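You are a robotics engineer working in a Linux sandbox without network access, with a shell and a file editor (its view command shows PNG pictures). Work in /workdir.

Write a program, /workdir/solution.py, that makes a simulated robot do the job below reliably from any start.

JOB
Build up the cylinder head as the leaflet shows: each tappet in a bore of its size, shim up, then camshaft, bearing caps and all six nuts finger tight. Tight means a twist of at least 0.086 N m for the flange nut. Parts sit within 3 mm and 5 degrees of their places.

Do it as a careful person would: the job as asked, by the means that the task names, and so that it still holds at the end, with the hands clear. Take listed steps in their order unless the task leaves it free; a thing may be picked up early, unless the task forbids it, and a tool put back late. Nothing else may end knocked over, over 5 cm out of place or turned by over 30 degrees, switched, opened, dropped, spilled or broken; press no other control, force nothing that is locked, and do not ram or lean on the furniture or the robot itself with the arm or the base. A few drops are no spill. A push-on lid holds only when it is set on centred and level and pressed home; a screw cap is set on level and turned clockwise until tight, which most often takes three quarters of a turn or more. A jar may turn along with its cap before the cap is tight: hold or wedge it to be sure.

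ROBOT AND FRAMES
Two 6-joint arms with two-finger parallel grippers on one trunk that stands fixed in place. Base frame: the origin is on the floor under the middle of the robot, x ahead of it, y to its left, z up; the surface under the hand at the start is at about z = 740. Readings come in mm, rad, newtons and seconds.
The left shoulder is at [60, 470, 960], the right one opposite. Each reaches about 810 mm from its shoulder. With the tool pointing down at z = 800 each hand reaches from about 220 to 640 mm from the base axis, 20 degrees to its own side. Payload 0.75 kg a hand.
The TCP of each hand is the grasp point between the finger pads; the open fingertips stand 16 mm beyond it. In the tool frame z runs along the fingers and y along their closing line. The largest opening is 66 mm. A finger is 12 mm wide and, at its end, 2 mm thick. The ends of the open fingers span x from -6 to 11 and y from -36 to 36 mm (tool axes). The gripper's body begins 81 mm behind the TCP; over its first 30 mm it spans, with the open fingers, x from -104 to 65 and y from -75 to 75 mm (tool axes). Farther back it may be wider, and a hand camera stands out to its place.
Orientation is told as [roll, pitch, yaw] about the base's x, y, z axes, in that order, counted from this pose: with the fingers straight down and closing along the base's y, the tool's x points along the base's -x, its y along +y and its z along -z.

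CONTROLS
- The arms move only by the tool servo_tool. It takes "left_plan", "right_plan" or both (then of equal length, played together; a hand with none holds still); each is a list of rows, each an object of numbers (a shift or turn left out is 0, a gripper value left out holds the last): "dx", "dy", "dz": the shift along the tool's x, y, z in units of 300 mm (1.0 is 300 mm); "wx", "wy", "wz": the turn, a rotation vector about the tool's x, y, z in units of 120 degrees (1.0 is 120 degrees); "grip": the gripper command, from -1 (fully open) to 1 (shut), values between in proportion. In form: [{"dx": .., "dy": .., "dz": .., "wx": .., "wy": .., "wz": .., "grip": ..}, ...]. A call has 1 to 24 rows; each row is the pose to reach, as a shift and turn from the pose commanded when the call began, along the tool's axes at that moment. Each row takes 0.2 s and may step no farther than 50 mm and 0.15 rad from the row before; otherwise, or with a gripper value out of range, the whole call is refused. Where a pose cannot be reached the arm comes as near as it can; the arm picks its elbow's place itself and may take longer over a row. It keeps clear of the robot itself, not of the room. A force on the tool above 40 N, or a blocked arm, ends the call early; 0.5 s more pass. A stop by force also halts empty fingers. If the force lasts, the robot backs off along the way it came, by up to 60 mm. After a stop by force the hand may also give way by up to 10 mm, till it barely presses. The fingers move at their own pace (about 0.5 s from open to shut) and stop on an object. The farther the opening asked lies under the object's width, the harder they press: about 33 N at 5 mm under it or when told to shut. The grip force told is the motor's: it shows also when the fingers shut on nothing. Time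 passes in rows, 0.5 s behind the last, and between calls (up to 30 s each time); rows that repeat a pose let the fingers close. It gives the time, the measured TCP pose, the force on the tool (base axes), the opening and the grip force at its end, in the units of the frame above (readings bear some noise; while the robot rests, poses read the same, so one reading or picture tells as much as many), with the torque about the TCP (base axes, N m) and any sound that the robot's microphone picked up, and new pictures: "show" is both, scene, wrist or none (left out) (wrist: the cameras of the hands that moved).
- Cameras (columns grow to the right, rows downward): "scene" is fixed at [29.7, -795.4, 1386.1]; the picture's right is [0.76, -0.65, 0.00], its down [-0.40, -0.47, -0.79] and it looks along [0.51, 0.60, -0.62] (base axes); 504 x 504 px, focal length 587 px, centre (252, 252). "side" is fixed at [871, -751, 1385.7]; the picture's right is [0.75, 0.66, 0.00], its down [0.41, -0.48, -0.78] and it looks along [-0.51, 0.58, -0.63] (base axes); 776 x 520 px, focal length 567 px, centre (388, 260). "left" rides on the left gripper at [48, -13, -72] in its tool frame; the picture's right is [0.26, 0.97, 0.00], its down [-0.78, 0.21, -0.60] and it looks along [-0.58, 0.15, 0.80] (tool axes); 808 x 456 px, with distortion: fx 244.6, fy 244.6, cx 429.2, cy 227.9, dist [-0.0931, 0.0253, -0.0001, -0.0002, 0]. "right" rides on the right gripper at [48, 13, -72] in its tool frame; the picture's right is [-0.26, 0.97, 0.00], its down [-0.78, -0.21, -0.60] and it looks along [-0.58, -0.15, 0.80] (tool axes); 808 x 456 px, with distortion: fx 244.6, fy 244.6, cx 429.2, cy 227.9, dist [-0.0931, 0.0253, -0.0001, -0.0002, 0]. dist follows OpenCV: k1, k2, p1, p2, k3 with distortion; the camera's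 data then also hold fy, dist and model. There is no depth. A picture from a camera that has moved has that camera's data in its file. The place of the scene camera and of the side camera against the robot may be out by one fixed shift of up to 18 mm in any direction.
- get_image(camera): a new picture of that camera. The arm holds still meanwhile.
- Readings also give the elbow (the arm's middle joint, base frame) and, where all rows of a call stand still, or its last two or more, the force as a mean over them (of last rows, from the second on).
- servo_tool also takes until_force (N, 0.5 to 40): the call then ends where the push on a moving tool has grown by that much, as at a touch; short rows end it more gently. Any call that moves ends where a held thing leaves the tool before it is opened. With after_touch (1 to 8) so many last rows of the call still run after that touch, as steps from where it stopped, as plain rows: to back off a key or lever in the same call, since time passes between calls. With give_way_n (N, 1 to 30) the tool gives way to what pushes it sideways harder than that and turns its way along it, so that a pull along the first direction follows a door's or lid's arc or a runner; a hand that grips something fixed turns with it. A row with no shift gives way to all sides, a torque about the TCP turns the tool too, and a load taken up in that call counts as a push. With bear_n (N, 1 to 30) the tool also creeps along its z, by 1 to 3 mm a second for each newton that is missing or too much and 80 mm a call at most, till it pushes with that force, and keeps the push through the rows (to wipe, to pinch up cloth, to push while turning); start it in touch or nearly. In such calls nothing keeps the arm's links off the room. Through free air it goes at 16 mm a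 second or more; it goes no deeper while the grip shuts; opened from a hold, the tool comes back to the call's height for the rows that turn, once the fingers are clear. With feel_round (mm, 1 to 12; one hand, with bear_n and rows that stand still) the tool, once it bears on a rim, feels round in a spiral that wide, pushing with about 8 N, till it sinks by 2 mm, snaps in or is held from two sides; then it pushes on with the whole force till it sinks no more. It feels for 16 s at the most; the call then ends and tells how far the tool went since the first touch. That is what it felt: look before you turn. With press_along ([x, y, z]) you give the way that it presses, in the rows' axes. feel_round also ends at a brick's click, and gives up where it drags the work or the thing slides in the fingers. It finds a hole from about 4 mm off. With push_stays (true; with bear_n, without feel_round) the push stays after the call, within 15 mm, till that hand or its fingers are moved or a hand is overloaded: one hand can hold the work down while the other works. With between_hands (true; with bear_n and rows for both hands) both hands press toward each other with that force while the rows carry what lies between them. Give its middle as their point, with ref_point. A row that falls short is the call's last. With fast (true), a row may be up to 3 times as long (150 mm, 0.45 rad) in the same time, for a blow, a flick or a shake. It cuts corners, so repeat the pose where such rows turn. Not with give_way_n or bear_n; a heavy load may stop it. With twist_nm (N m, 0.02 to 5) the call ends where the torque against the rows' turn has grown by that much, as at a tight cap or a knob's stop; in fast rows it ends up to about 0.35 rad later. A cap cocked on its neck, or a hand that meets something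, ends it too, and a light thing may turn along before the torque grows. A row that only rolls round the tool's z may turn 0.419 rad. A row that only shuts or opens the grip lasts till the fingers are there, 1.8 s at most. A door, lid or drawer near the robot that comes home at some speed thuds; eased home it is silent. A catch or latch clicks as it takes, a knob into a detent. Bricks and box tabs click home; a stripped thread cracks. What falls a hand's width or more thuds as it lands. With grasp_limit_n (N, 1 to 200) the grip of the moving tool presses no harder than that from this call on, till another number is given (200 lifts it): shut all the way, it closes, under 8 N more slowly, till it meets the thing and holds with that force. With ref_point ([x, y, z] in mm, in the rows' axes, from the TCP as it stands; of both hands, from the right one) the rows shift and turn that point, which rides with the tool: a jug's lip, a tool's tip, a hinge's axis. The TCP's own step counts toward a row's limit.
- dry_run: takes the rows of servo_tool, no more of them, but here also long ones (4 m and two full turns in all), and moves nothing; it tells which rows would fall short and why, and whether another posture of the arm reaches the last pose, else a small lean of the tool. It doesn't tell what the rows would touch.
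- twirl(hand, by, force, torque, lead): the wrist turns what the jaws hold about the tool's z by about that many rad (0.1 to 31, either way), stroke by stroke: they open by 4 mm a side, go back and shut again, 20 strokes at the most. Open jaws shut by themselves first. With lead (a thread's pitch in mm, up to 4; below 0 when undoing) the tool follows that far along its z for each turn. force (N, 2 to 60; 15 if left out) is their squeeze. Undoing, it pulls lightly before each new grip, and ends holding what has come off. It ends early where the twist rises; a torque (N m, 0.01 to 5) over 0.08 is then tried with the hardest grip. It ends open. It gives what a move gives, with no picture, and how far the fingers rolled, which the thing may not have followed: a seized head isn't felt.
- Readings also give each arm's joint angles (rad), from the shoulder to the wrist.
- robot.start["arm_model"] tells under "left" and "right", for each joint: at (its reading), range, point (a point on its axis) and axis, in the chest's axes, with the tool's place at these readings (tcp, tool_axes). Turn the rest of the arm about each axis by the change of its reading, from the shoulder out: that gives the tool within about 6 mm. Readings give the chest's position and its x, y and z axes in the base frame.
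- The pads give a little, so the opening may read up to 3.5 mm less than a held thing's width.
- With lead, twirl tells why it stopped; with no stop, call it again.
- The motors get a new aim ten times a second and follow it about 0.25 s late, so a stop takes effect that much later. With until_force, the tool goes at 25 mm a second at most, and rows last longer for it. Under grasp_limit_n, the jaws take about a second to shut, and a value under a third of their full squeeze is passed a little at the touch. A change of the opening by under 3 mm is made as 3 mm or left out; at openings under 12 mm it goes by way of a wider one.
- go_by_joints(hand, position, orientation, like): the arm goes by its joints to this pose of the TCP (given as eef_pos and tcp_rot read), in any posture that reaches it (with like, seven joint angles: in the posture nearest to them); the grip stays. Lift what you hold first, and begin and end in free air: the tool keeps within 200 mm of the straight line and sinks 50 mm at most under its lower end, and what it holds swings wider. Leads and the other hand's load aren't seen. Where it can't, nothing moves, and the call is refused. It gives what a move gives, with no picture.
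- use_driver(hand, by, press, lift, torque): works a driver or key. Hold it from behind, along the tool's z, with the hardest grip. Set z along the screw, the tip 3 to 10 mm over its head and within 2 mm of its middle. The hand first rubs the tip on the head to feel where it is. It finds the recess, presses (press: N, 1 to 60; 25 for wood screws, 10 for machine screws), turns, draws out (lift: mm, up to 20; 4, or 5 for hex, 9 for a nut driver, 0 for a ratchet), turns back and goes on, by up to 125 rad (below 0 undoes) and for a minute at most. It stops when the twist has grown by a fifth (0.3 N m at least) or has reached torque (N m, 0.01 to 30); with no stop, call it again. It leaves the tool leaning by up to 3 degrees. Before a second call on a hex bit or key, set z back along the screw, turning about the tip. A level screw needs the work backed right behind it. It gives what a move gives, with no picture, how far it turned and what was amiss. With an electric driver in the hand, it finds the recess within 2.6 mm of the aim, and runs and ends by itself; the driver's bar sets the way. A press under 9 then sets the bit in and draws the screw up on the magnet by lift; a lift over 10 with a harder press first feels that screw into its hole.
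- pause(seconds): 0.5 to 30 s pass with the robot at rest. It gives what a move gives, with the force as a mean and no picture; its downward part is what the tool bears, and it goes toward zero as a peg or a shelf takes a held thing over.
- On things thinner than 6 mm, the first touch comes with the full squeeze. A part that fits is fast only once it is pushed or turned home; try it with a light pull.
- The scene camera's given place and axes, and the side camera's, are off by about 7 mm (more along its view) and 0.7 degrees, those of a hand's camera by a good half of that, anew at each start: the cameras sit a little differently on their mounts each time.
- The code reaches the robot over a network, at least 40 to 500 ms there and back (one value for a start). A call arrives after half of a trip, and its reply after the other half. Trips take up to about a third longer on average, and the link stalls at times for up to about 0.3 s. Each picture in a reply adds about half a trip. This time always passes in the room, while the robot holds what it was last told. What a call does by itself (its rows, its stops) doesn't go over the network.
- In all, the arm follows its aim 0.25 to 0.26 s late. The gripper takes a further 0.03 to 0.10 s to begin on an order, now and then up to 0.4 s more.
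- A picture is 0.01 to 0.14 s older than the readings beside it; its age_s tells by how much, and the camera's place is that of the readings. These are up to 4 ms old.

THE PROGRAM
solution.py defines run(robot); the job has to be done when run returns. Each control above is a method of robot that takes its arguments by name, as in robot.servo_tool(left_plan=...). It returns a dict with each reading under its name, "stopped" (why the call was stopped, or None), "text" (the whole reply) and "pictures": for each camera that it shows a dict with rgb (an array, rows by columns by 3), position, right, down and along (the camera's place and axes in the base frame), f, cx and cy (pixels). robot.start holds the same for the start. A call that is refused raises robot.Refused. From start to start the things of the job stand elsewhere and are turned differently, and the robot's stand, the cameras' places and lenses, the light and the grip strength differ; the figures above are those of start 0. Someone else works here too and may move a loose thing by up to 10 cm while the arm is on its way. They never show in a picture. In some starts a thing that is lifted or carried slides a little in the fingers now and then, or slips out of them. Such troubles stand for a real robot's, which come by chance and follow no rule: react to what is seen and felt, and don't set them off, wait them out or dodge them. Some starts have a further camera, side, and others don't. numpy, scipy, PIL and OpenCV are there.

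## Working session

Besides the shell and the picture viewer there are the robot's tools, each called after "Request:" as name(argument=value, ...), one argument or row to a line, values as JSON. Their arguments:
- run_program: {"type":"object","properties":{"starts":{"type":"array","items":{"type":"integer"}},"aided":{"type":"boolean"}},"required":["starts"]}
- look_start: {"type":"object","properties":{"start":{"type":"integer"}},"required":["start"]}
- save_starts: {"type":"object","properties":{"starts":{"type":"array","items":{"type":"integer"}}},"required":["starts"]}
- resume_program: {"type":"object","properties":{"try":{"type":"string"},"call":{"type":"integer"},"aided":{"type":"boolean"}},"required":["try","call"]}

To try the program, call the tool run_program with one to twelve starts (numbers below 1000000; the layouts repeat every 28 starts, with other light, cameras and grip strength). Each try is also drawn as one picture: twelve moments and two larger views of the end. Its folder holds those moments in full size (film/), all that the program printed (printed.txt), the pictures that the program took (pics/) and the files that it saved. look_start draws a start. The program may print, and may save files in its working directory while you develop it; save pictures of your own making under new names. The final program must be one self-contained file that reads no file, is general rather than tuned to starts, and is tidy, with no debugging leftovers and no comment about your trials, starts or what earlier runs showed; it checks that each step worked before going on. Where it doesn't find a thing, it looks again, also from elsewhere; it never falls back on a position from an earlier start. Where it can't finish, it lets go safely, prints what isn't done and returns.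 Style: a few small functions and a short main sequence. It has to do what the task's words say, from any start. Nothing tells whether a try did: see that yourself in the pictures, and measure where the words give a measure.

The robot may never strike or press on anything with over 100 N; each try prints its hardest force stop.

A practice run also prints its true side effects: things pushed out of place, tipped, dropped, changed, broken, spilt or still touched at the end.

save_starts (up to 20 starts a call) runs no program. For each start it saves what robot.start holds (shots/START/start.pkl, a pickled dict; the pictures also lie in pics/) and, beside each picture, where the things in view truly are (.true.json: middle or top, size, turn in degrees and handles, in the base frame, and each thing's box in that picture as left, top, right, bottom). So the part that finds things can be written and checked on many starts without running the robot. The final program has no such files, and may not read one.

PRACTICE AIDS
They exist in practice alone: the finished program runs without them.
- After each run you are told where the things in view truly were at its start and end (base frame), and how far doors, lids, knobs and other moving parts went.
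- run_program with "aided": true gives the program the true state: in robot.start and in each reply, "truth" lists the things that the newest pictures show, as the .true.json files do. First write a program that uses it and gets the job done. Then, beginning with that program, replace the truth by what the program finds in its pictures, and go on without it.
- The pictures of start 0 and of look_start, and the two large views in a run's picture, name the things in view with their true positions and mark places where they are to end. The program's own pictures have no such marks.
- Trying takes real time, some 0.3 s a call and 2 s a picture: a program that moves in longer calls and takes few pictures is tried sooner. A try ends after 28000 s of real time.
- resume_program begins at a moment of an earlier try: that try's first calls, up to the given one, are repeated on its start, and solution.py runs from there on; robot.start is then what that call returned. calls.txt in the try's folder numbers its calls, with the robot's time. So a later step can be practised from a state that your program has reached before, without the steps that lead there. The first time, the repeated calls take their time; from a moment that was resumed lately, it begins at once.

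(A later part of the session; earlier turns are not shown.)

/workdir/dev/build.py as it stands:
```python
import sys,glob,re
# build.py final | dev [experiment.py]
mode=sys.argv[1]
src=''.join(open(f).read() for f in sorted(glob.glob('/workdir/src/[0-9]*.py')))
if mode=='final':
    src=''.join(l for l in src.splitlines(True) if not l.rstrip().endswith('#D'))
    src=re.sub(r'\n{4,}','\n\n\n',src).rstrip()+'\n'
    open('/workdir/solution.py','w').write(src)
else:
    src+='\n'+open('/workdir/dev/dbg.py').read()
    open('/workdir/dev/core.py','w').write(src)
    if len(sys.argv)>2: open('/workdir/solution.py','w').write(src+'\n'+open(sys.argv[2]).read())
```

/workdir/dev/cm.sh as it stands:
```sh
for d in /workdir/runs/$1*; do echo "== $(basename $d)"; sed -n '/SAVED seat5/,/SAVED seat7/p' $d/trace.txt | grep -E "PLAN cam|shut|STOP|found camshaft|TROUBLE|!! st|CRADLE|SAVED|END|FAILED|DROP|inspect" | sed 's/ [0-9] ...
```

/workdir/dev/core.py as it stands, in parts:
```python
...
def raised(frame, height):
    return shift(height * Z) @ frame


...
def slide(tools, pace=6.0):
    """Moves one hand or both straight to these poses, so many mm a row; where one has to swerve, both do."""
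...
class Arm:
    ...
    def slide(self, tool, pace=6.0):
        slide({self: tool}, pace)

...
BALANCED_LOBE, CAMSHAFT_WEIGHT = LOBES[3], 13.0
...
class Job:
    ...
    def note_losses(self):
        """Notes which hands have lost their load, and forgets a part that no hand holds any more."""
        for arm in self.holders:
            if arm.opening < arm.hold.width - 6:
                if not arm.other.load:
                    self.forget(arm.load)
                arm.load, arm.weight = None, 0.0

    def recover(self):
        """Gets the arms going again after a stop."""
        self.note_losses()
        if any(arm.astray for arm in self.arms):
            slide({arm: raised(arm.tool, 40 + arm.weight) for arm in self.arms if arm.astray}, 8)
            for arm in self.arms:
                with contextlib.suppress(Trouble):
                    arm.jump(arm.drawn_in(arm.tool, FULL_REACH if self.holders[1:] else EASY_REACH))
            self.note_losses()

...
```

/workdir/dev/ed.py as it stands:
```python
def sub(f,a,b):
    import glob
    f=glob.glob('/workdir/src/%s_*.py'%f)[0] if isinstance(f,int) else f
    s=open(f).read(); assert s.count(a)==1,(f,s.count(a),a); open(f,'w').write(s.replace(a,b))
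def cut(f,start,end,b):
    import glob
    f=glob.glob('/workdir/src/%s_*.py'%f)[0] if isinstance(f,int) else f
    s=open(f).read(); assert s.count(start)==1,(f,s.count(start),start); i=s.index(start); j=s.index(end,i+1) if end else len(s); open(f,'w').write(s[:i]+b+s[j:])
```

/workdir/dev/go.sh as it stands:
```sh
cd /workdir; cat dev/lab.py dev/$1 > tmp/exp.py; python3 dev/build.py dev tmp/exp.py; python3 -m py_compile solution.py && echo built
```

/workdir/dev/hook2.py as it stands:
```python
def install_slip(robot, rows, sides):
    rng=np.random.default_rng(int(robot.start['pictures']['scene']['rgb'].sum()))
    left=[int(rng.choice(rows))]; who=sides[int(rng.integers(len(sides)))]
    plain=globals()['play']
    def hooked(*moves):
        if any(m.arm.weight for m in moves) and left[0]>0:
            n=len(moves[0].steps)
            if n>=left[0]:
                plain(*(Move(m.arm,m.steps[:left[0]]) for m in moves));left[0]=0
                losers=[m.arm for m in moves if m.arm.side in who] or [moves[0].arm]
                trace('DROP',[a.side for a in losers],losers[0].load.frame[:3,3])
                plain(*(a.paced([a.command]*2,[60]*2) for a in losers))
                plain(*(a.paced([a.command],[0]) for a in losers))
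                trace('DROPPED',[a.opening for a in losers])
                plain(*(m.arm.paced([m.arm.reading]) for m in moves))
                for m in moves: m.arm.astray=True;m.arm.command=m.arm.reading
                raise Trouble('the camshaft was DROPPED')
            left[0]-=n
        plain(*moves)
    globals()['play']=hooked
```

```bash
cd /workdir && for d in 052_start18 054_start11; do grep -A14 "!! stopped.*the held thing" runs/$d/trace.txt | grep -v "lower " | sed 's/  */ /g; s/stopped in row//; s/; the comm.*//' | cut -c1-190 | head -10; echo; done; grep -n "left the tool" runs/054_start20/calls.txt runs/053_start16/calls.txt | cut -c1-300
```

```text
[71 120s c25] !! stopped  3 (left hand): the held thing left the tool
[71 120s c25] send left 16 at [354.9 70.7 848.1] e [0 0 0 0 0 0] q [-943 447 1719 7 647 -2508] w 0.0 F [-1.9, 2.5, 0.0]  3 (left hand): the held thing left the tool
[71 120s c25] send right 16 at [355.5 -169.3 839.9] e [0 0 0 0 0 0] q [774 284 2021 105 555 -926] w 33.5 F [0.6, -0.5, -2.5]  3 (left hand): the held thing left the tool
[71 120s c25] TROUBLE with both  3 (left hand): the held thing left the tool
[72 122s c25] send left 6 at [356.5 67.5 899.3] e [1 -25 -10 3 6 -5] q [-943 361 1672 9 752 -2510] w 0.0 F [0.1, -0.4, -4.2] 
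[72 122s c25] send right 6 at [356.5 -167.1 890.6] e [-2 -39 -12 -3 -0 13] q [776 181 1968 80 696 -902] w 33.5 F [0.3, 0.1, -9.0] 
[75 125s c25] send right 2 at [356.6 -168.1 884.8] e [4 -7 -1 0 -7 -2] q [775 193 1972 77 689 -900] w 33.5 F [-0.3, -0.8, 0.0] 
[76 126s c25] send right 2 at [355.9 -168.5 877.9] e [6 -8 -1 0 -9 -4] q [775 208 1976 81 679 -901] w 33.5 F [0.5, -2.8, -0.1] 
[77 127s c25] send right 2 at [357.1 -168.5 871.7] e [6 -8 1 2 -11 -3] q [775 224 1977 76 665 -904] w 33.5 F [0.4, -2.2, 0.6] 
[78 128s c25] send right 2 at [356.7 -167.9 865.7] e [7 -7 -2 2 -6 -2] q [776 236 1984 80 645 -901] w 33.5 F [0.7, -2.0, 0.3] 

[148 256s c53] !! stopped  1 (right hand): the held thing left the tool
[148 256s c53] send left 19 at [497.8 -68.8 804.6] e [0 0 0 0 0 0] q [-837 1066 796 -182 680 -2289] w 33.6 F [2.0, -2.8, -3.5]  1 (right hand): the held thing left the tool
[148 256s c53] send right 19 at [503.3 -323.1 814.6] e [0 0 0 0 0 0] q [172 620 1552 436 1027 1493] w 0.0 F [-3.2, -0.7, -0.8]  1 (right hand): the held thing left the tool
[148 256s c53] TROUBLE with both  1 (right hand): the held thing left the tool
[149 258s c53] send left 7 at [505.4 -76.3 854.7] e [2 -54 -9 -15 -12 -8] q [-839 1070 618 -144 852 -2316] w 33.6 F [-6.5, 6.2, -11.7] 
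[149 258s c53] send right 7 at [514.2 -330.2 865.6] e [-2 -24 -12 -1 10 4] q [154 544 1494 413 1127 1529] w 0.0 F [0.1, -0.3, -4.0] 
[152 261s c53] send left 2 at [501.5 -73.7 839.5] e [0 -16 -46 2 9 -16] q [-842 1069 665 -144 822 -2284] w 33.6 F [1.3, -1.5, -4.9] 
[153 262s c53] send left 2 at [504 -75.5 835.3] e [2 -18 -31 -1 -8 -15] q [-839 1083 656 -151 805 -2285] w 33.6 F [-1.9, 1.7, -4.2] 
[154 263s c53] send left 2 at [503.9 -72.1 824.8] e [-0 -17 -22 3 4 5] q [-836 1087 678 -153 789 -2302] w 33.6 F [-6.1, 5.2, -2.8] 
[155 265s c53] send left 2 at [505.2 -71.8 817.2] e [-6 -20 -24 -0 -12 12] q [-836 1102 674 -145 777 -2304] w 33.6 F [-7.0, 9.4, -3.9] 
```

```bash
cd /workdir && cat > tmp/e.py <<'EOF'
from ed import *
sub(7,'''        """Gets the arms going again after a stop."""
        self.note_losses()
        if any(arm.astray for arm in self.arms):
            slide({arm: raised(arm.tool, 40 + arm.weight) for arm in self.arms if arm.astray}, 8)
''','''        """Gets the arms going again after a stop; a hand that is left with one end of the camshaft stays low."""
        self.note_losses()
        dangling = 0 < sum(arm.weight for arm in self.arms) < CAMSHAFT_WEIGHT - 1
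        rises = {arm: 0 if dangling and arm.load else 40 + arm.weight for arm in self.arms if arm.astray}
        if rises:
            slide({arm: raised(arm.tool, rise) for arm, rise in rises.items()}, 8)
''')
sub('/workdir/dev/hook2.py',"if any(m.arm.weight for m in moves) and left[0]>0:","if all(m.arm.weight for m in moves) and left[0]>0:")
sub('/workdir/dev/y15.py',"if any(m.arm.weight for m in moves) and left[0]>0:","if all(m.arm.weight for m in moves) and left[0]>0:")
EOF
dev/py ../tmp/e.py; for d in runs/05[0124]*; do if grep -q "thud" $d/trace.txt; then echo $d; grep -E "DROP |thud|LOST cam|TROUBLE" $d/trace.txt | head -7 | cut -c1-150; fi; done
```

```text
runs/050_start3
[70 116s c25] DROP ['right'] [367.6 -180 807.6]
[72 118s c25] TROUBLE with both the camshaft was DROPPED
[78 127s c25] !! sound ['heard: thud']
[78 127s c25] TROUBLE stopped in row 1 (left hand): the held thing left the tool; the commanded pose is now the measured one
[79 127s c25] LOST camshaft [389.1 -211 911.4] TRUE [306.0, -167.0, 757.0] yaw -46.0 tilt 4 off [ 83.6 -23.8 154. ]
[82 131s c25] TROUBLE the camshaft was DROPPED
[96 171s c77] LOST camshaft [314 -181 754.9] TRUE [306.0, -167.0, 757.0] yaw -46.0 tilt 4 off [-5.9  0.6 -2. ]
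runs/051_start5
[75 142s c23] TROUBLE with both the fingers missed the camshaft
[77 147s c23] TROUBLE the fingers missed the camshaft
[111 214s c31] DROP ['left'] [405.9 -116.5 905.6]
[113 217s c31] !! sound ['heard: thud']
[114 218s c31] TROUBLE with both the camshaft was DROPPED
[143 256s c31] LOST camshaft [405.4 -118 813.9] TRUE [390.0, -103.0, 791.0] yaw -83.0 tilt 16 off [14.5  5.2 22.5]
[145 261s c31] TROUBLE the camshaft was DROPPED
runs/052_start11
[75 134s c25] DROP ['left'] [497.2 -160.7 905.1]
[78 138s c25] TROUBLE with both the camshaft was DROPPED
[110 175s c25] LOST camshaft [491 -187.6 763.6] TRUE [496.0, -167.0, 766.0] yaw -91.0 tilt 13 off [-4.6 -0.4 -3.2]
[112 178s c25] TROUBLE the camshaft was DROPPED
[136 248s c63] TROUBLE stopped in row 5 (right hand): the held thing left the tool; the commanded pose is now the measured one
[137 248s c63] LOST camshaft [513.4 -174.7 804.8] TRUE [501.0, -166.0, 767.0] yaw -94.0 tilt 25 off [12.8 11.5 38.3]
[164 320s c101] !! sound ['heard: thud, thud']
runs/052_start14
[65 122s c32] DROP ['right'] [489.4 -33.8 927.6]
[66 123s c32] !! sound ['heard: thud']
[68 125s c32] TROUBLE the camshaft was DROPPED
[69 125s c32] LOST camshaft [491.2 -31.1 926.8] TRUE [491.0, -22.0, 763.0] yaw -90.0 tilt 11 off [ -0.2  11.1 163.6]
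[94 206s c80] LOST camshaft [489.5 -74 760.1] TRUE [487.0, -60.0, 763.0] yaw -90.0 tilt 11 off [ 2.3  6.2 -2.3]
[112 301s c154] TROUBLE the camshaft has turned
runs/054_start16
[72 134s c23] DROP ['right'] [477.9 -155.1 908.9]
[75 138s c23] TROUBLE with both the camshaft was DROPPED
[98 165s c23] LOST camshaft [473.5 -163.6 839.4] TRUE [484.0, -137.0, 836.0] yaw -83.0 tilt 11 off [-11.   -6.4   4. ]
[99 167s c24] !! sound ['heard: thud']
[100 169s c24] !! sound ['heard: thud, thud']
[100 169s c24] TROUBLE the camshaft was DROPPED
[292 1235s c698] TROUBLE a camshaft is nowhere to be seen
```

```bash
cd /workdir && ls && ls src dev tmp | head -150 && wc -l src/*.py
```

```text
__pycache__
dev
pics
runs
shots
solution.py
src
start0
tmp
dev:
__pycache__
base.py
br.sh
build.py
bundle.py
c9.py
cal1.py
cal2.py
cm.sh
core.py
dbg.py
dr.py
dt.sh
ed.py
f1.py
f2.py
f3.py
f4.py
f5.py
f6.py
fall.py
feas.py
fingerfit.py
fl.sh
g1.py
geo.py
go.sh
h1.py
h2.py
headfit.py
hook2.py
idv.py
ins.py
j1.py
j2.py
k1.py
kin.py
lab.py
layouts.py
m1.py
m10.py
m2.py
m3.py
m4.py
m5.py
m6.py
m7.py
m8.py
m9.py
mosaic.py
n1.py
n2.py
n3.py
np.py
off.py
p1.py
p10.py
p11.py
p2.py
p3.py
p4.py
p5.py
p6.py
p7.py
p8.py
p9.py
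py
q1.py
q2.py
qs.py
rc.sh
res.sh
sheet.py
st.sh
tb.sh
tr.sh
vis.py
vw.py
w1.py
w2.py
w3.py
w4.py
w5.py
x1.py
x2.py
x20.py
x3.py
x4.py
x5.py
x6.py
x7.py
x8.py
x9.py
xarm.py
y1.py
y10.py
y11.py
y12.py
y13.py
y14.py
y15.py
y2.py
y3.py
y4.py
y5.py
y6.py
y7.py
y8.py
y9.py
zoom.py

src:
1_geometry.py
2_shapes.py
3_vision.py
4_arm.py
5_parts.py
6_plan.py
7_job.py

tmp:
5_job_old.py
6_before.py
a.png
a.py
a.txt
b.png
b.py
b.txt
ba0.py
c.png
cal1.pkl
camP.pkl
camV.pkl
core_old.py
cradles.pkl
d1.py
e.py
e1.py
exp.py
f6_30.png
f6_37.png
final.py
final_036.py
final_041.py
final_047.py
final_054.py
g1.py
headpar.pkl
   118 src/1_geometry.py
   295 src/2_shapes.py
   202 src/3_vision.py
   360 src/4_arm.py
   113 src/5_parts.py
   324 src/6_plan.py
   594 src/7_job.py
  2006 total
```

```bash
cd /workdir && cat src/7_job.py
```

```text
# ---------------------------------------------------------------- the job

BENCH_MIDDLE = np.array([500.0, -40.0, DECK])
THREAD_PITCH, THREAD_RUN = 1.25, 8.0


def find_head(view, centre, span, yaws):
    frames = [upright(centre, yaw) for yaw in yaws]
    match = sweep(view, HEAD, frames, span, 6, [0.1, 0.1, 0.1, 40, 40, 40], 4)[0]
    trace("find_head", match[:2], match.frame[:3, 3]) #D
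    return match.frame if match.share > 0.5 and match.count > 120 else None


def find_camshaft(view, frames):
    """Sweeps for the camshaft; as its lobes repeat, one way of lining them up has to match clearly best."""
    shifts = [shift(along * X) for along in (-52, -40, -12, 0, 12, 40, 52)]
    turns = [turn(roll * DEG * X) for roll in range(0, 360, 20)]
    repeats = [shift(92 * step * X) @ turn(120 * step * DEG * X) @ spin for step in (-1, 0, 1) for spin in spins(2)]
    first = sweep(view, CAMSHAFT.shape, frames, 270, 6, STANDING, 12)[0]
    for moves in (shifts, turns, repeats, turns, repeats):
        if first.count < 55:
            return []
        matches = [fit([(view, CAMSHAFT.shape)], first.frame @ move, [0.3, 0.1, 0.1, 8, 8, 8]) for move in moves]
        *_, second, first = sorted(matches, key=lambda match: match.evidence)
    return [first] if first.evidence > second.evidence + 6 else []


def calibrate_arm(arm, arms, gauge):
    """Finds the head, and learns from several sights of it how the arm's readings err."""
    for along in (0, 120, -120):
        arm.swing(arm.vantage(BENCH_MIDDLE + along * Y, 330))
        seen = find_head(arm.view(), BENCH_MIDDLE + along * Y, 200, np.arange(66, 115, 6) * DEG)
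        if seen is not None:
            break
    else:
        raise Trouble("the cylinder head was not found")
    gauge = gauge or Gauge(arms, upright([*seen[:2, 3], DECK], heading(seen)))
    gauge.add(arm, seen)
    for along, distance, *angles in ((0, 230, 45, 0, 0), (60, 200, 35, 35, 0), (-60, 200, 35, -35, 0),
                                     (60, 210, 5, 0, 50), (-60, 210, 5, 0, -50)):
        arm.swing(arm.vantage(carried(gauge.head, [along, 0, 30]), distance, *np.radians(angles)))
        seen = find_head(arm.view(), gauge.head[:3, 3], 24, [heading(gauge.head)])
        if seen is not None:
            trace("before", deviation(gauge.head, seen)) #D
            gauge.add(arm, seen)
    trace("offsets", np.degrees(arm.offsets), gauge.head[:3, 3], np.degrees(heading(gauge.head))) #D
    arm.swing(arm.parking)
    return gauge


def hoist(tools):
    """Carries the camshaft by its ends, level over the studs, till the hands are in these poses."""
    for ends in ({arm: arm.tool for arm in tools}, tools):
        slide({arm: raised(end, OVER_STUDS - end[2, 3]) for arm, end in ends.items()})
    slide(tools)


class Job:
    def __init__(self, robot):
        self.arms = left, right = Arm(robot, "left"), Arm(robot, "right")
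        left.other, right.other = right, left
        self.scene, self.last_seen = Scene(self.arms, upright(BENCH_MIDDLE, 90 * DEG)), {}
        self.lost, self.empty_spots, self.swerves = set(), [], itertools.cycle((0, 0.6, -0.6))

    @property
    def holders(self):
        return [arm for arm in self.arms if arm.load]

    def calibrate(self):
        gauge = None
        for arm in self.arms:
            arm.jump(arm.parking)
            arm.find_mount()
        for arm in self.arms:
            gauge = calibrate_arm(arm, self.arms, gauge)
        self.scene.head = gauge.head
        beside = [330, 60, -60], [330, 20, -60], [20, 165, -60], [-330, 0, -60], [-330, 60, -60]
        self.last_seen = {kind.name: carried(gauge.head, offset) for kind, offset in zip(KINDS, beside)}

    # ------------------------------------------------------------ moving

    def park(self, arm):
        if length(arm.tool[:3, 3] - arm.parking[:3, 3]) > 60 and not arm.load:
            self.cross(arm, arm.parking)

    def travel(self, arm, tool):
        self.park(arm.other)
        arm.drift = np.eye(4)
        self.cross(arm, tool)

    def cross(self, arm, tool):
        """Rises as far as the things on the way need, swings across and comes down to the pose."""
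        reach = EASY_REACH if arm.weight else FULL_REACH
        for height in range(780, 1060, 20):
            start, end = (arm.drawn_in(raised(end, max(height - end[2, 3], 0)), reach) for end in (arm.tool, tool))
            if self.scene.leeway(arm, [arm.motors_for(start), *arm.arc(start, end)]) > 18:
                break
        trace("cross", arm.side, height, tool[:3, 3], level=1) #D
        if height > arm.tool[2, 3]:
            arm.slide(start, 12)
        arm.swing(end)
        if height > tool[2, 3]:
            arm.slide(tool, 10)

    def note_losses(self):
        """Notes which hands have lost their load, and forgets a part that no hand holds any more."""
        for arm in self.holders:
            if arm.opening < arm.hold.width - 6:
                if not arm.other.load:
                    self.forget(arm.load)
                arm.load, arm.weight = None, 0.0

    def recover(self):
        """Gets the arms going again after a stop; a hand that is left with one end of the camshaft stays low."""
        self.note_losses()
        dangling = 0 < sum(arm.weight for arm in self.arms) < CAMSHAFT_WEIGHT - 1
        rises = {arm: 0 if dangling and arm.load else 40 + arm.weight for arm in self.arms if arm.astray}
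        if rises:
            slide({arm: raised(arm.tool, rise) for arm, rise in rises.items()}, 8)
            for arm in self.arms:
                with contextlib.suppress(Trouble):
                    arm.jump(arm.drawn_in(arm.tool, FULL_REACH if self.holders[1:] else EASY_REACH))
            self.note_losses()

    # ------------------------------------------------------------ looking

    def look(self, arm):
        view = arm.view()
        view.blinds += self.scene.things()
        return view

    def forget(self, part):
        trace("LOST", part.kind.name, part.frame[:3, 3], versus(part)) #D
        self.scene.parts = [other for other in self.scene.parts if other is not part]
        self.lost.add(part.kind.name)
        if not part.doubtful:
            self.last_seen[part.kind.name] = part.middle

    def sightings(self, view, kind, centre, span):
        """The matches for parts of a sort round this point, the best first; a part that was lost may lie in any way."""
        lost, levels, matches = kind.name in self.lost, [BENCH + 2], []
        if lost and HEAD.distance(carried(inverse(self.scene.head), [*centre, DECK])) < span:
            levels += [DECK, DECK + kind.aim + next(seat.frame[2, 3] for seat in SEATS if seat.kind is kind)]
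        for lying, level in itertools.product(kind.rests if lost or kind is CAMSHAFT else kind.rests[:1], levels):
            poses = [upright([*centre, level], yaw) @ lying.frame for yaw in lying.yaws]
            for frames in np.array_split(poses, len(poses) if span < 50 else 1):
                if kind is CAMSHAFT:
                    matches += find_camshaft(view, frames)
                    continue
                tries = max(12 * len(frames) // len(poses), 2)
                found = sweep(view, kind.shape, frames, span, lying.step, FALLEN if lost else STANDING, tries)
                matches += [match for match in found if abs(match.frame[2, 3] - frames[0, 2, 3]) < 18]
        return sorted(matches, key=lambda match: -match.grade)

    def candidates(self, view, kind, centre, span):
        """The matches that may show a part not known yet, each with that part."""
        eye = view.camera[:3, 3]
        for match in self.sightings(view, kind, centre, span):
            part = Part(kind, match.frame, kind.name in self.lost)
            self.scene.settle(part, eye)
            ray = unit(part.middle - eye)
            known = any(length(np.cross(other.middle - eye, ray)) < 12 for other in self.scene.parts)
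            hanging = kind is not CAMSHAFT and self.scene.top_under(part.middle) < DECK - 20 < part.middle[2]
            faint = match.grade < kind.faint and (kind is CAP or part.doubtful)
            pale = kind is NUT and part.doubtful and not view.is_warm(kind.shape, part.frame)
            if not (known or hanging or faint or pale):
                yield match, part

    def survey(self, view, centre):
        """Adds the parts that stand round this point and are not known yet."""
        for kind in filter(self.scene.missing, KINDS):
            doubtful = kind.name in self.lost and kind is not CAMSHAFT
            share, count = (0.53, 140) if kind is CAMSHAFT else (0.55, 35) if doubtful else (0.7, 44)
            for match, part in self.candidates(view, kind, centre, 150):
                failures = sum(length(part.middle - spot) < 15 for spot in self.empty_spots)
                if match.share > share + 0.07 * failures and match.count > count and self.scene.missing(kind):
                    trace("found", kind.name, match[:2], match.grade, part.middle, np.degrees(lean(part.frame)), versus(part)) #D
                    self.scene.add(part)
                    if doubtful:
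                        self.identify(part)
                        break
                    if kind.name in self.lost:
                        self.find_cradle()

    def close_up(self, part):
        """Brings a hand's camera as near to a part as there is room for, each time from another side."""
        arm, swerve = self.arms[int(part.middle[1] < 0)], next(self.swerves)
        for distance in range(120, 300, 15):
            tool = arm.vantage(part.middle, distance, 15 * DEG, swerve)
            if self.scene.clearance(tool[None], gripper_points(0, 66), None, 20)[0] > 15:
                break
        self.travel(arm, tool)
        arm.grip(66)
        return arm

    def identify(self, part):
        """Finds from close by how a part lies that fell or was turned over, and whether it is there at all."""
        arm = self.close_up(part)
        self.forget(part)
        view = self.look(arm)
        for match, found in self.candidates(view, part.kind, part.middle[:2], 36):
            if match.share > 0.58 and match.count > 40:
                trace("IDENTIFIED", match[:2], match.grade, found.middle, np.degrees(lean(found.frame)), versus(found)) #D
                keep("identify", view, arm, self, part=part, match=match) #D
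                self.empty_spots = [spot for spot in self.empty_spots if length(spot - found.middle) > 15]
                return self.scene.add(found)
        trace("NOT IDENTIFIED") #D
        keep("identify", view, arm, self, part=part) #D
        self.empty_spots.append(part.middle)

    def find_cradle(self):
        """Looks where the cradle stands now, as the camshaft may have knocked it aside."""
        beside, self.scene.cradle = self.scene.head @ shift([-10, 170, PLATE - DECK]), None
        arm, frames = self.arms[int(beside[1, 3] < 0)], [beside @ turn(yaw * DEG * Z) for yaw in range(-60, 61, 4)]
        for swerve in (0, 0.6, -0.6):
            self.travel(arm, arm.vantage(beside[:3, 3], 330, 10 * DEG, swerve))
            arm.grip(66)
            view = self.look(arm)
            match = sweep(view, CRADLE.shape, frames, 150, 6, STANDING, 8)[0]
            trace("CRADLE", match[:2], deviation(beside if self.scene.cradle_home is None else self.scene.cradle_home, match.frame)) #D
            keep("cradle", view, arm, self, match=match) #D
            if match.share > 0.85 and match.count > 35:
                self.scene.cradle = upright([*match.frame[:2, 3], PLATE], heading(match.frame))
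                return

    def find_bare_spot(self, arm):
        """Looks for free bench where this arm moves with most ease."""
        self.travel(arm, arm.vantage(arm.handiest - 40 * X, 290, 0))
        spots = arm.handiest + np.mgrid[-80:101:20, -160:161:20, :1].reshape(3, -1).T
        self.scene.bare_spots[arm.side] = nearest(filter(self.look(arm).is_bare, spots), arm.handiest)[:1]
        trace("BARE", self.scene.bare_spots[arm.side]) #D

    def search(self, kind, views):
        """Looks over the bench, from where the parts of this sort are likeliest, until all are known."""
        offsets = [(0, 0)] * 2 + sorted(itertools.product(range(-330, 331, 110), range(-900, 901, 180)), key=length)
        centres = [centre for centre in self.last_seen[kind.name][:2] + offsets
                   if 200 < centre[0] < self.scene.head[0, 3] + 230 and abs(centre[1]) < 620]
        for centre in (2 * centres)[:views]:
            if not self.scene.missing(kind):
                return
            arm, swerve = self.arms[int(centre[1] < 0)], next(self.swerves) * (kind is not CAMSHAFT)
            self.travel(arm, arm.vantage(np.r_[centre, BENCH + 15], 255, 10 * DEG, swerve))
            if arm.opening < 60:
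                arm.grip(66)
            view = self.look(arm)
            keep("survey", view, arm, self, centre=centre) #D
            self.survey(view, centre)

    def locate(self, arm, part, first=False, needed=True):
        """Finds a loose part again, close to where it was last seen; the first look also tells how it is tipped."""
        view, before = self.look(arm), part.frame
        view.at_hand = True
        doubts = (part.spread(STANDING), part.rollings) if first else (STANDING,)
        match = refind(view, part.kind.shape, [part.frame], *doubts)
        trace("locate", match[:2], deviation(part.frame, match.frame)) #D
        keep("locate", view, arm, self, part=part, match=match) #D
        if match.share > (0.3 if part.kind is CAMSHAFT else 0.45) and match.count > 15:
            part.frame = match.frame
        elif needed:
            self.forget(part)
            self.empty_spots.append(part.middle)
            raise Trouble(f"the {part.kind.name} is not where it was")
        if apart(before, part.frame)[0] > (25 if part.fallen else 10) * DEG:
            raise Surprise(f"the {part.kind.name} has turned")

    def find_drift(self, arm, view):
        head = self.scene.head
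        pivot = shift(carried(inverse(head), view.camera[:3, 3] + 100 * view.camera[:3, 2]))
        match = fit([(view, HEAD)], arm.drift @ head, [0.01, 0.01, 0.01, 2, 2, 2], pivot=pivot)
        trace("head", match[:2], deviation(self.scene.head, match.frame)) #D
        if match.count > 40 and match.share > 0.4:
            arm.drift = match.frame @ inverse(head)

    def find_load(self, arm, by_head):
        """Finds how the part lies in the fingers, and where the head is; gives the part's place as by the head."""
        part, view = arm.load, self.look(arm)
        if by_head:
            self.find_drift(arm, view)
        part.frame, view.at_hand = arm.tool @ inverse(arm.grasp), True
        match = find_in_hand(view, part.kind.shape, part.frame, part.spread(IN_HAND), arm.grasp @ shift(PAD))
        trace("in hand", match[:2], deviation(arm.hold.tool @ shift(PAD), inverse(match.frame) @ arm.tool @ shift(PAD)), "w", arm.opening, "lean", np.degrees(lean(match.frame)), versus(part)) #D
< truncated lines 283-302 >
...shape)], arm.drift @ home, STANDING, (2, 2, 2))
        if match.share < 0.9 or part.kind not in (LARGE, SMALL):
            match = refind(view, part.kind.shape, [part.frame, arm.drift @ home], part.spread(SEATED), part.rollings)
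        ray, aside = unit(match.frame[:3, 3] - view.camera[:3, 3]), (arm.drift @ home - match.frame)[:2, 3]
        depth = np.clip(ray[:2] @ aside / (ray[:2] @ ray[:2] + 0.15), -4, 4) * (part.kind is NUT)
        part.frame = inverse(arm.drift) @ shift(depth * ray) @ match.frame
        error = to_six(inverse(home) @ part.frame)
        trace("inspect", match[:2], error * [57, 57, 57, 1, 1, 1], versus(part)) #D
        keep("inspect", view, arm, self, part=part, match=match) #D
        if match.share < 0.3:
            self.forget(part)
            raise Trouble(f"the {part.kind.name} is gone")
        in_line = length(error[3:5]) < 2.5 and length(error[:2]) < (14 if part.kind in (CAMSHAFT, NUT) else 5) * DEG
        return error[5] if in_line else np.inf

    # ------------------------------------------------------------ handling

    def reach_for(self, arm, part, hold):
        """Brings the open fingers round a part; gives by how much the pads miss their place on it."""
        above = backed(part.frame @ hold.tool, 45)
        arm.grip(self.scene.widest(above, hold.width, part, 28))
        self.travel(arm, above)
        with contextlib.suppress(Trouble):
            arm.jump(above)
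        self.locate(arm, part, first=True)
        arm.grip(self.scene.widest(part.frame @ hold.tool, hold.width, part, 8 if part.fallen else 16))
        arm.slide(backed(part.frame @ hold.tool, 10))
        self.locate(arm, part)
        for _ in range(2):
            steer(arm.centring(part.frame @ hold.tool, PAD, 1.0))
            steer(arm.lowering(part.frame @ hold.tool, PAD))
            steer(arm.centring(raised(part.frame @ hold.tool, -1), PAD, 1.5))
            self.locate(arm, part, needed=False)
            error = to_six(shift(-PAD) @ inverse(arm.tool) @ part.frame @ hold.tool @ shift(PAD))
            trace("grasp error", error * [57, 57, 57, 1, 1, 1], versus(part)) #D
            if length(error[3:]) < 3.5:
                return error
        raise Trouble(f"the fingers missed the {part.kind.name}")

    def take(self, arm, part, hold):
        part.frame = self.scene.choose_stop(arm, part, hold, [Stop(part.frame)]).frame
        error = self.reach_for(arm, part, hold)
        arm.grip(0, 3)
        trace("shut", arm.opening, hold.width) #D
        if not -3.5 < arm.opening - hold.width < 2.5:
            arm.let_go(hold.width + 8)
            raise Trouble(f"the fingers did not close on the {part.kind.name}")
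        arm.grasp = hold.tool @ shift(PAD) @ inverse(from_six(error * [0, 1, 0, 1, 0, 1])) @ shift(-PAD)
        arm.load, arm.hold, part.rolled, part.doubtful = part, hold, part.fallen, False

    def lift(self):
        for arm in self.holders:
            arm.weight = arm.hold.weight
            if arm.weight == CAMSHAFT_WEIGHT:
                print("Only one hand can take the camshaft where it lies; this is more than its rated payload.")
        for rise in (1, 35)[not self.holders[0].weight:]:
            slide({arm: raised(arm.tool, rise) for arm in self.holders})
        self.check_load()

    def put(self, stop):
        """Sets the held part down at a stop and lets go; if it doesn't go in, it tries a little to each side."""
        arms, part, by_head = self.holders, self.holders[0].load, stop.frame[2, 3] > DECK - 25
        leeway = part.kind.leeway if stop.guided else 10 if part.rolled else 5
        tools = {arm: raised(stop.frame @ arm.grasp, stop.guided + 25) for arm in arms}
        if arms[1:]:
            hoist(tools)
        else:
            self.travel(arms[0], tools[arms[0]])
        self.check_load(by_head)
        across = unit((stop.frame @ arms[0].grasp)[:3, 1] * [1, 1, 0])
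        for ahead, aside in ((0, 0), (1.8, 0.5), (-1.8, 0.5), (0, -1.3), (3.5, 0), (-3.5, 0)):
            frame = shift(ahead * np.cross(across, Z) + aside * across) @ stop.frame
            slide({arm: arm.aim(frame, stop.guided + 8) for arm in arms}, 4)
            for within in (1.2, 0.6) if stop.guided else (1.2,):
                self.check_load(by_head)
                steer(*(arm.centring(arm.aim(frame, stop.guided + 3), arm.foot, within) for arm in arms))
            steer(*(arm.lowering(arm.aim(frame, 0 if stop.guided else -2), arm.foot, stop.guided) for arm in arms))
            places = [self.find_load(arm, by_head) for arm in arms]
            trace("lowered", *(places - stop.frame[:3, 3])) #D
            if np.mean(places, 0)[2] - frame[2, 3] < leeway:
                return self.release()
        raise Trouble(f"the {part.kind.name} would not go down")

    def drag(self, arm, frame):
        """Shifts or turns the held thing where it lies, as far as it will go toward this pose, and lets go."""
        with contextlib.suppress(Trouble):
            arm.slide(frame @ arm.grasp)
        self.release()

    def press(self, part):
        """Pushes with shut fingers on a part that has jammed in its seat."""
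        arm, tool = self.scene.plan_touch(part)
        arm.grip(0)
        self.travel(arm, raised(tool, 25))
        self.find_drift(arm, self.look(arm))
        arm.slide(raised(arm.drift @ tool, 6))
        steer(arm.lowering(raised(arm.drift @ tool, -5), PAD))
        arm.slide(raised(arm.tool, 50))
        arm.grip(self.scene.widest(arm.tool, 0, part, 48))
        return arm

    def release(self):
        for arm in self.holders:
            arm.let_go(self.scene.widest(arm.tool, arm.opening + 1, arm.load))
            arm.slide(backed(arm.tool, 35))

    def lay_down(self, part, origins):
        """Both hands bring the camshaft back to where they took it; a hand that is left with one end lowers that."""
        if any(arm.weight for arm in self.holders):
            if self.holders[1:]:
                hoist({arm: raised(origins[arm], 25) for arm in self.holders})
            below = {arm: raised(arm.tool, BENCH + 20 - arm.tool[2, 3]) for arm in self.holders}
            for _ in range(3):
                steer(*(arm.lowering(below[arm], PAD) for arm in below))
            self.forget(part)
        self.release()

    def carry_with_both(self, part, seat, holds, stop):
        """Lays the camshaft in with both hands, as it is too heavy for one."""
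        origins = {}
        try:
            for arm, hold in zip(self.arms, holds):
                self.take(arm, part, hold)
                origins[arm] = arm.tool
            self.lift()
            self.put(stop)
        except Trouble as trouble: #D
            trace("TROUBLE with both", trouble) #D
            self.persist(3, self.lay_down, part, origins) #D
            raise #D
        except Trouble:
            self.persist(3, self.lay_down, part, origins)
            raise
        self.confirm(self.arms[1], part, seat, stop)

    def carry_with_one(self, part, seat):
        """Makes the next move that brings a part nearer to its seat; a hand may hold it already."""
        arm = next(iter(self.holders), None)
        if part.fallen and not (arm or part.moves):
            self.find_bare_spot(self.arms[int(part.middle[1] < 0)])
        route, bedded = self.scene.plan(part, seat, bool(arm)), self.scene.bedded(part)
        if not arm:
            arm = route.arm
            if route.cost == np.inf:
                self.forget(part)
                raise Trouble(f"no way to bring the {part.kind.name} to its place")
            self.take(arm, part, route.hold)
            if route.drags:
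                self.drag(arm, raised(route.stops[0].frame, 3))
                return self.forget(part)
            if not bedded:
                self.lift()
        stop = self.scene.choose_stop(arm, part, arm.hold, route.stops + self.scene.dumps(arm))
        trace("STOP", "roll" if bedded and not arm.weight else "seat" if stop.guided else "relay", stop.frame[:3, 3], "lean", np.degrees(lean(stop.frame)), stop.short, "hand", 180 - np.degrees(lean(arm.tool)), 180 - np.degrees(lean(stop.frame @ arm.hold.tool))) #D
        if bedded and not arm.weight:
            self.drag(arm, pose(stop.frame[:3, :3], [*part.frame[:2, 3], stop.frame[2, 3] - CAMSHAFT.aim]))
        else:
            self.put(stop)
        self.confirm(arm, part, seat, stop)

    def confirm(self, arm, part, seat, stop):
        """Checks how a part has come to lie that was let go at this stop."""
        part.frame, part.moves = pose(stop.frame[:3, :3], part.frame[:3, 3]), part.moves + 1
        if stop.tips:
            self.identify(part)
        elif stop.guided and self.sits(arm, part, seat):
            part.seat = seat
        elif stop.guided and self.scene.jammed(part, seat) and self.sits(self.press(part), part, seat):
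            part.seat = seat

    def sits(self, arm, part, seat):
        """Whether a part is down in its seat, or a nut on its thread; the camshaft is rolled true while a hand can."""
        home = self.scene.home(part, seat)
        if self.inspect(arm, part, home) > (NUT.entry - 2 if part.kind is NUT else 2.5):
            return False
        if part.kind not in (CAMSHAFT, NUT):
            part.frame = home
        return not (part.kind is CAMSHAFT and apart(home, part.frame)[0] > 3.5 * DEG and part.moves < 5
                    and self.scene.route(part, self.scene.goals(seat, False)).cost < np.inf)

    def next_part(self, seat):
        """The loose part for this seat: the one that is on its way, or else the nearest; it may have dropped in."""
        self.search(seat.kind, 80)
        if self.scene.missing(seat.kind):
            raise Missing(f"a {seat.kind.name} is nowhere to be seen")
        where = (self.scene.head @ seat.frame)[:3, 3]
        loose = [part for part in self.scene.parts if part.kind is seat.kind and not part.seat]
        part = min(loose, key=lambda part: length(part.middle - where) + 1000 * (not part.moves))
        if not (part.moves or part.fallen) and length((part.frame[:3, 3] - where)[:2]) < 8:
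            part.seat = seat if self.sits(self.close_up(part), part, seat) else None
        return part

    def fill(self, seat):
        """Moves parts until one sits in this seat, and tightens it if it is a nut."""
        for _ in range(12):
            part = next((part for part in self.scene.parts if part.seat is seat), None)
            if part:
                return self.tighten(part) if part.kind is NUT else None
            part = self.holders[0].load if self.holders else self.next_part(seat)
            shared = not self.holders and self.scene.plan_shared(part, seat)
            if shared:
                self.carry_with_both(part, seat, *shared)
            elif not part.seat:
                self.carry_with_one(part, seat)
        raise Trouble(f"the {seat.kind.name} does not sit right")

    def tighten(self, nut):
        """Runs a nut down in strokes of a sixth of a turn, until it stays and forces the fingers apart."""
        arm, hold, azimuth = self.scene.plan_strokes(nut)
        home = self.scene.home(nut, nut.seat)
        arm.grip(24)
        self.travel(arm, upright(nut.frame[:3, 3] + 28 * Z, azimuth - SIXTH / 2) @ hold.tool)
        height = np.clip(1.25 * self.inspect(arm, nut, home), 0, THREAD_RUN)
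        foot, angle = upright((arm.drift @ home)[:3, 3], azimuth), (azimuth - heading(nut.frame)) % SIXTH
        trace("TIGHTEN", arm.side, tilt_of(hold), np.degrees(azimuth), np.degrees(angle), float(height)) #D
        arm.slide(foot @ upright(height * Z, -angle) @ hold.tool, 4)
        arm.grip(0)
        if height > 3:
            arm.follow(arm.stroke(raised(foot, height), hold.tool, angle, SIXTH))
        trim = 0.0
        for _ in range(60):
            tight = arm.ratchet(raised(foot, height + trim), hold.tool, height < (4 if arm.opening > 12.8 else 1.8))
            trim = np.clip(trim + ((foot @ hold.tool)[2, 3] + height - arm.tool[2, 3]) / 3, -3, 3)
            height = max(height - THREAD_PITCH / 6, 0)
            if tight:
                break
        arm.let_go(24)
        arm.slide(raised(arm.tool, 30))
        nut.frame = upright(foot[:3, 3], heading(arm.tool))
        if not (self.inspect(arm, nut, self.scene.home(nut, nut.seat)) < 3 and tight):
            raise Trouble("the flange nut is not tight")

    # ------------------------------------------------------------ persisting

    def persist(self, tries, step, *arguments):
        """Does a step, and begins it again when it goes wrong."""
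        for left in reversed(range(tries)):
            try:
                self.recover()
                return step(*arguments)
            except Trouble as trouble:
                trace("TROUBLE", trouble) #D
                self.troubled(trouble) #D
                self.scene.snags += [arm.tool for arm in self.arms if not isinstance(trouble, Surprise)]
                if isinstance(trouble, Missing) or not left:
                    raise

    def return_cradle(self):
        """Puts the cradle back if it was knocked out of place."""
        scene, home = self.scene, Stop(self.scene.cradle_home)
        for left in reversed(range(4)):
            self.persist(3, self.find_cradle)
            if home.frame is None or scene.cradle is None or np.all(apart(home.frame, scene.cradle) < [20 * DEG, 35]):
                return
            if left:
                part, scene.cradle = Part(CRADLE, scene.cradle), None
                route = scene.route(part, [home])
                with contextlib.suppress(Trouble):
                    self.take(route.arm, part, route.hold)
                    self.drag(route.arm, raised(home.frame, 3))
        print("The cradle is still out of place.")

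    def withdraw(self, arm):
        """Puts down what the hand still holds and takes it out of the way."""
        if arm.load:
            stops = [Stop(frame) for frame in self.scene.relays(arm.load)] + self.scene.dumps(arm)
            self.put(self.scene.choose_stop(arm, arm.load, arm.hold, stops))
        arm.grip(min(arm.opening + 8, 66))
        self.park(arm)


def run(robot):
    robot = Spy(robot) #D
    job, undone = Job(robot), list(SEATS)
    try:
        job.persist(3, job.calibrate)
        for kind in KINDS:
            job.persist(3, job.search, kind, 8)
        for arm in job.arms:
            job.persist(3, job.find_bare_spot, arm)
        save(job, "found") #D
        for seat in SEATS:
            job.persist(24, job.fill, seat)
            del undone[0]
            if seat.kind is CAMSHAFT:
                job.return_cradle()
            save(job, "seat%d" % (15 - len(undone))) #D
    except Trouble as trouble:
        print(f"Stopped: {trouble}. Not done:", ", ".join(seat.kind.name for seat in undone))
    for arm in job.arms:
        with contextlib.suppress(Trouble):
            job.persist(3, job.withdraw, arm)
    trace("END", len(undone)) #D
```

```bash
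cd /workdir && cat dev/y15.py && sh dev/go.sh y15.py && wc -l solution.py
```

```text
def install_slip(robot, rows, sides):
    rng=np.random.default_rng(int(robot.start['pictures']['scene']['rgb'].sum()))
    left=[int(rng.choice(rows))]; who=sides[int(rng.integers(len(sides)))]
    plain=globals()['play']
    def hooked(*moves):
        if all(m.arm.weight for m in moves) and left[0]>0:
            n=len(moves[0].steps)
            if n>=left[0]:
                plain(*(Move(m.arm,m.steps[:left[0]]) for m in moves));left[0]=0
                losers=[m.arm for m in moves if m.arm.side in who] or [moves[0].arm]
                trace('DROP',[a.side for a in losers],losers[0].load.frame[:3,3])
                plain(*(a.paced([a.command]*2,[60]*2) for a in losers))
                plain(*(a.paced([a.command],[0]) for a in losers))
                trace('DROPPED',[a.opening for a in losers])
                plain(*(m.arm.paced([m.arm.reading]) for m in moves))
                for m in moves: m.arm.astray=True;m.arm.command=m.arm.reading
                raise Trouble('the camshaft was DROPPED')
            left[0]-=n
        plain(*moves)
    globals()['play']=hooked
_STATE.update(most=9,last=400)
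def run(robot):
    install_slip(robot,[6,10,14,18,22,26,30,34,38,42,46,50],[('left',),('right',)])
    robot=Spy(robot);job=Job(robot);job.calibrate()
    for kind in (CAMSHAFT,CAP,NUT): job.search(kind,4)
    job.scene.parts=[p for p in job.scene.parts if p.kind not in(LARGE,SMALL)]
    for seat in SEATS[:6]:
        p=Part(seat.kind,job.scene.head@seat.frame);p.seat=seat;job.scene.parts.append(p)
    save(job,'seat5')
    try:
        job.persist(9,job.fill,SEATS[6]);save(job,'seat6');job.return_cradle()
    except (Trouble,SystemExit) as t: trace('FAILED',t)
    trace('END')
built
2125 solution.py
```

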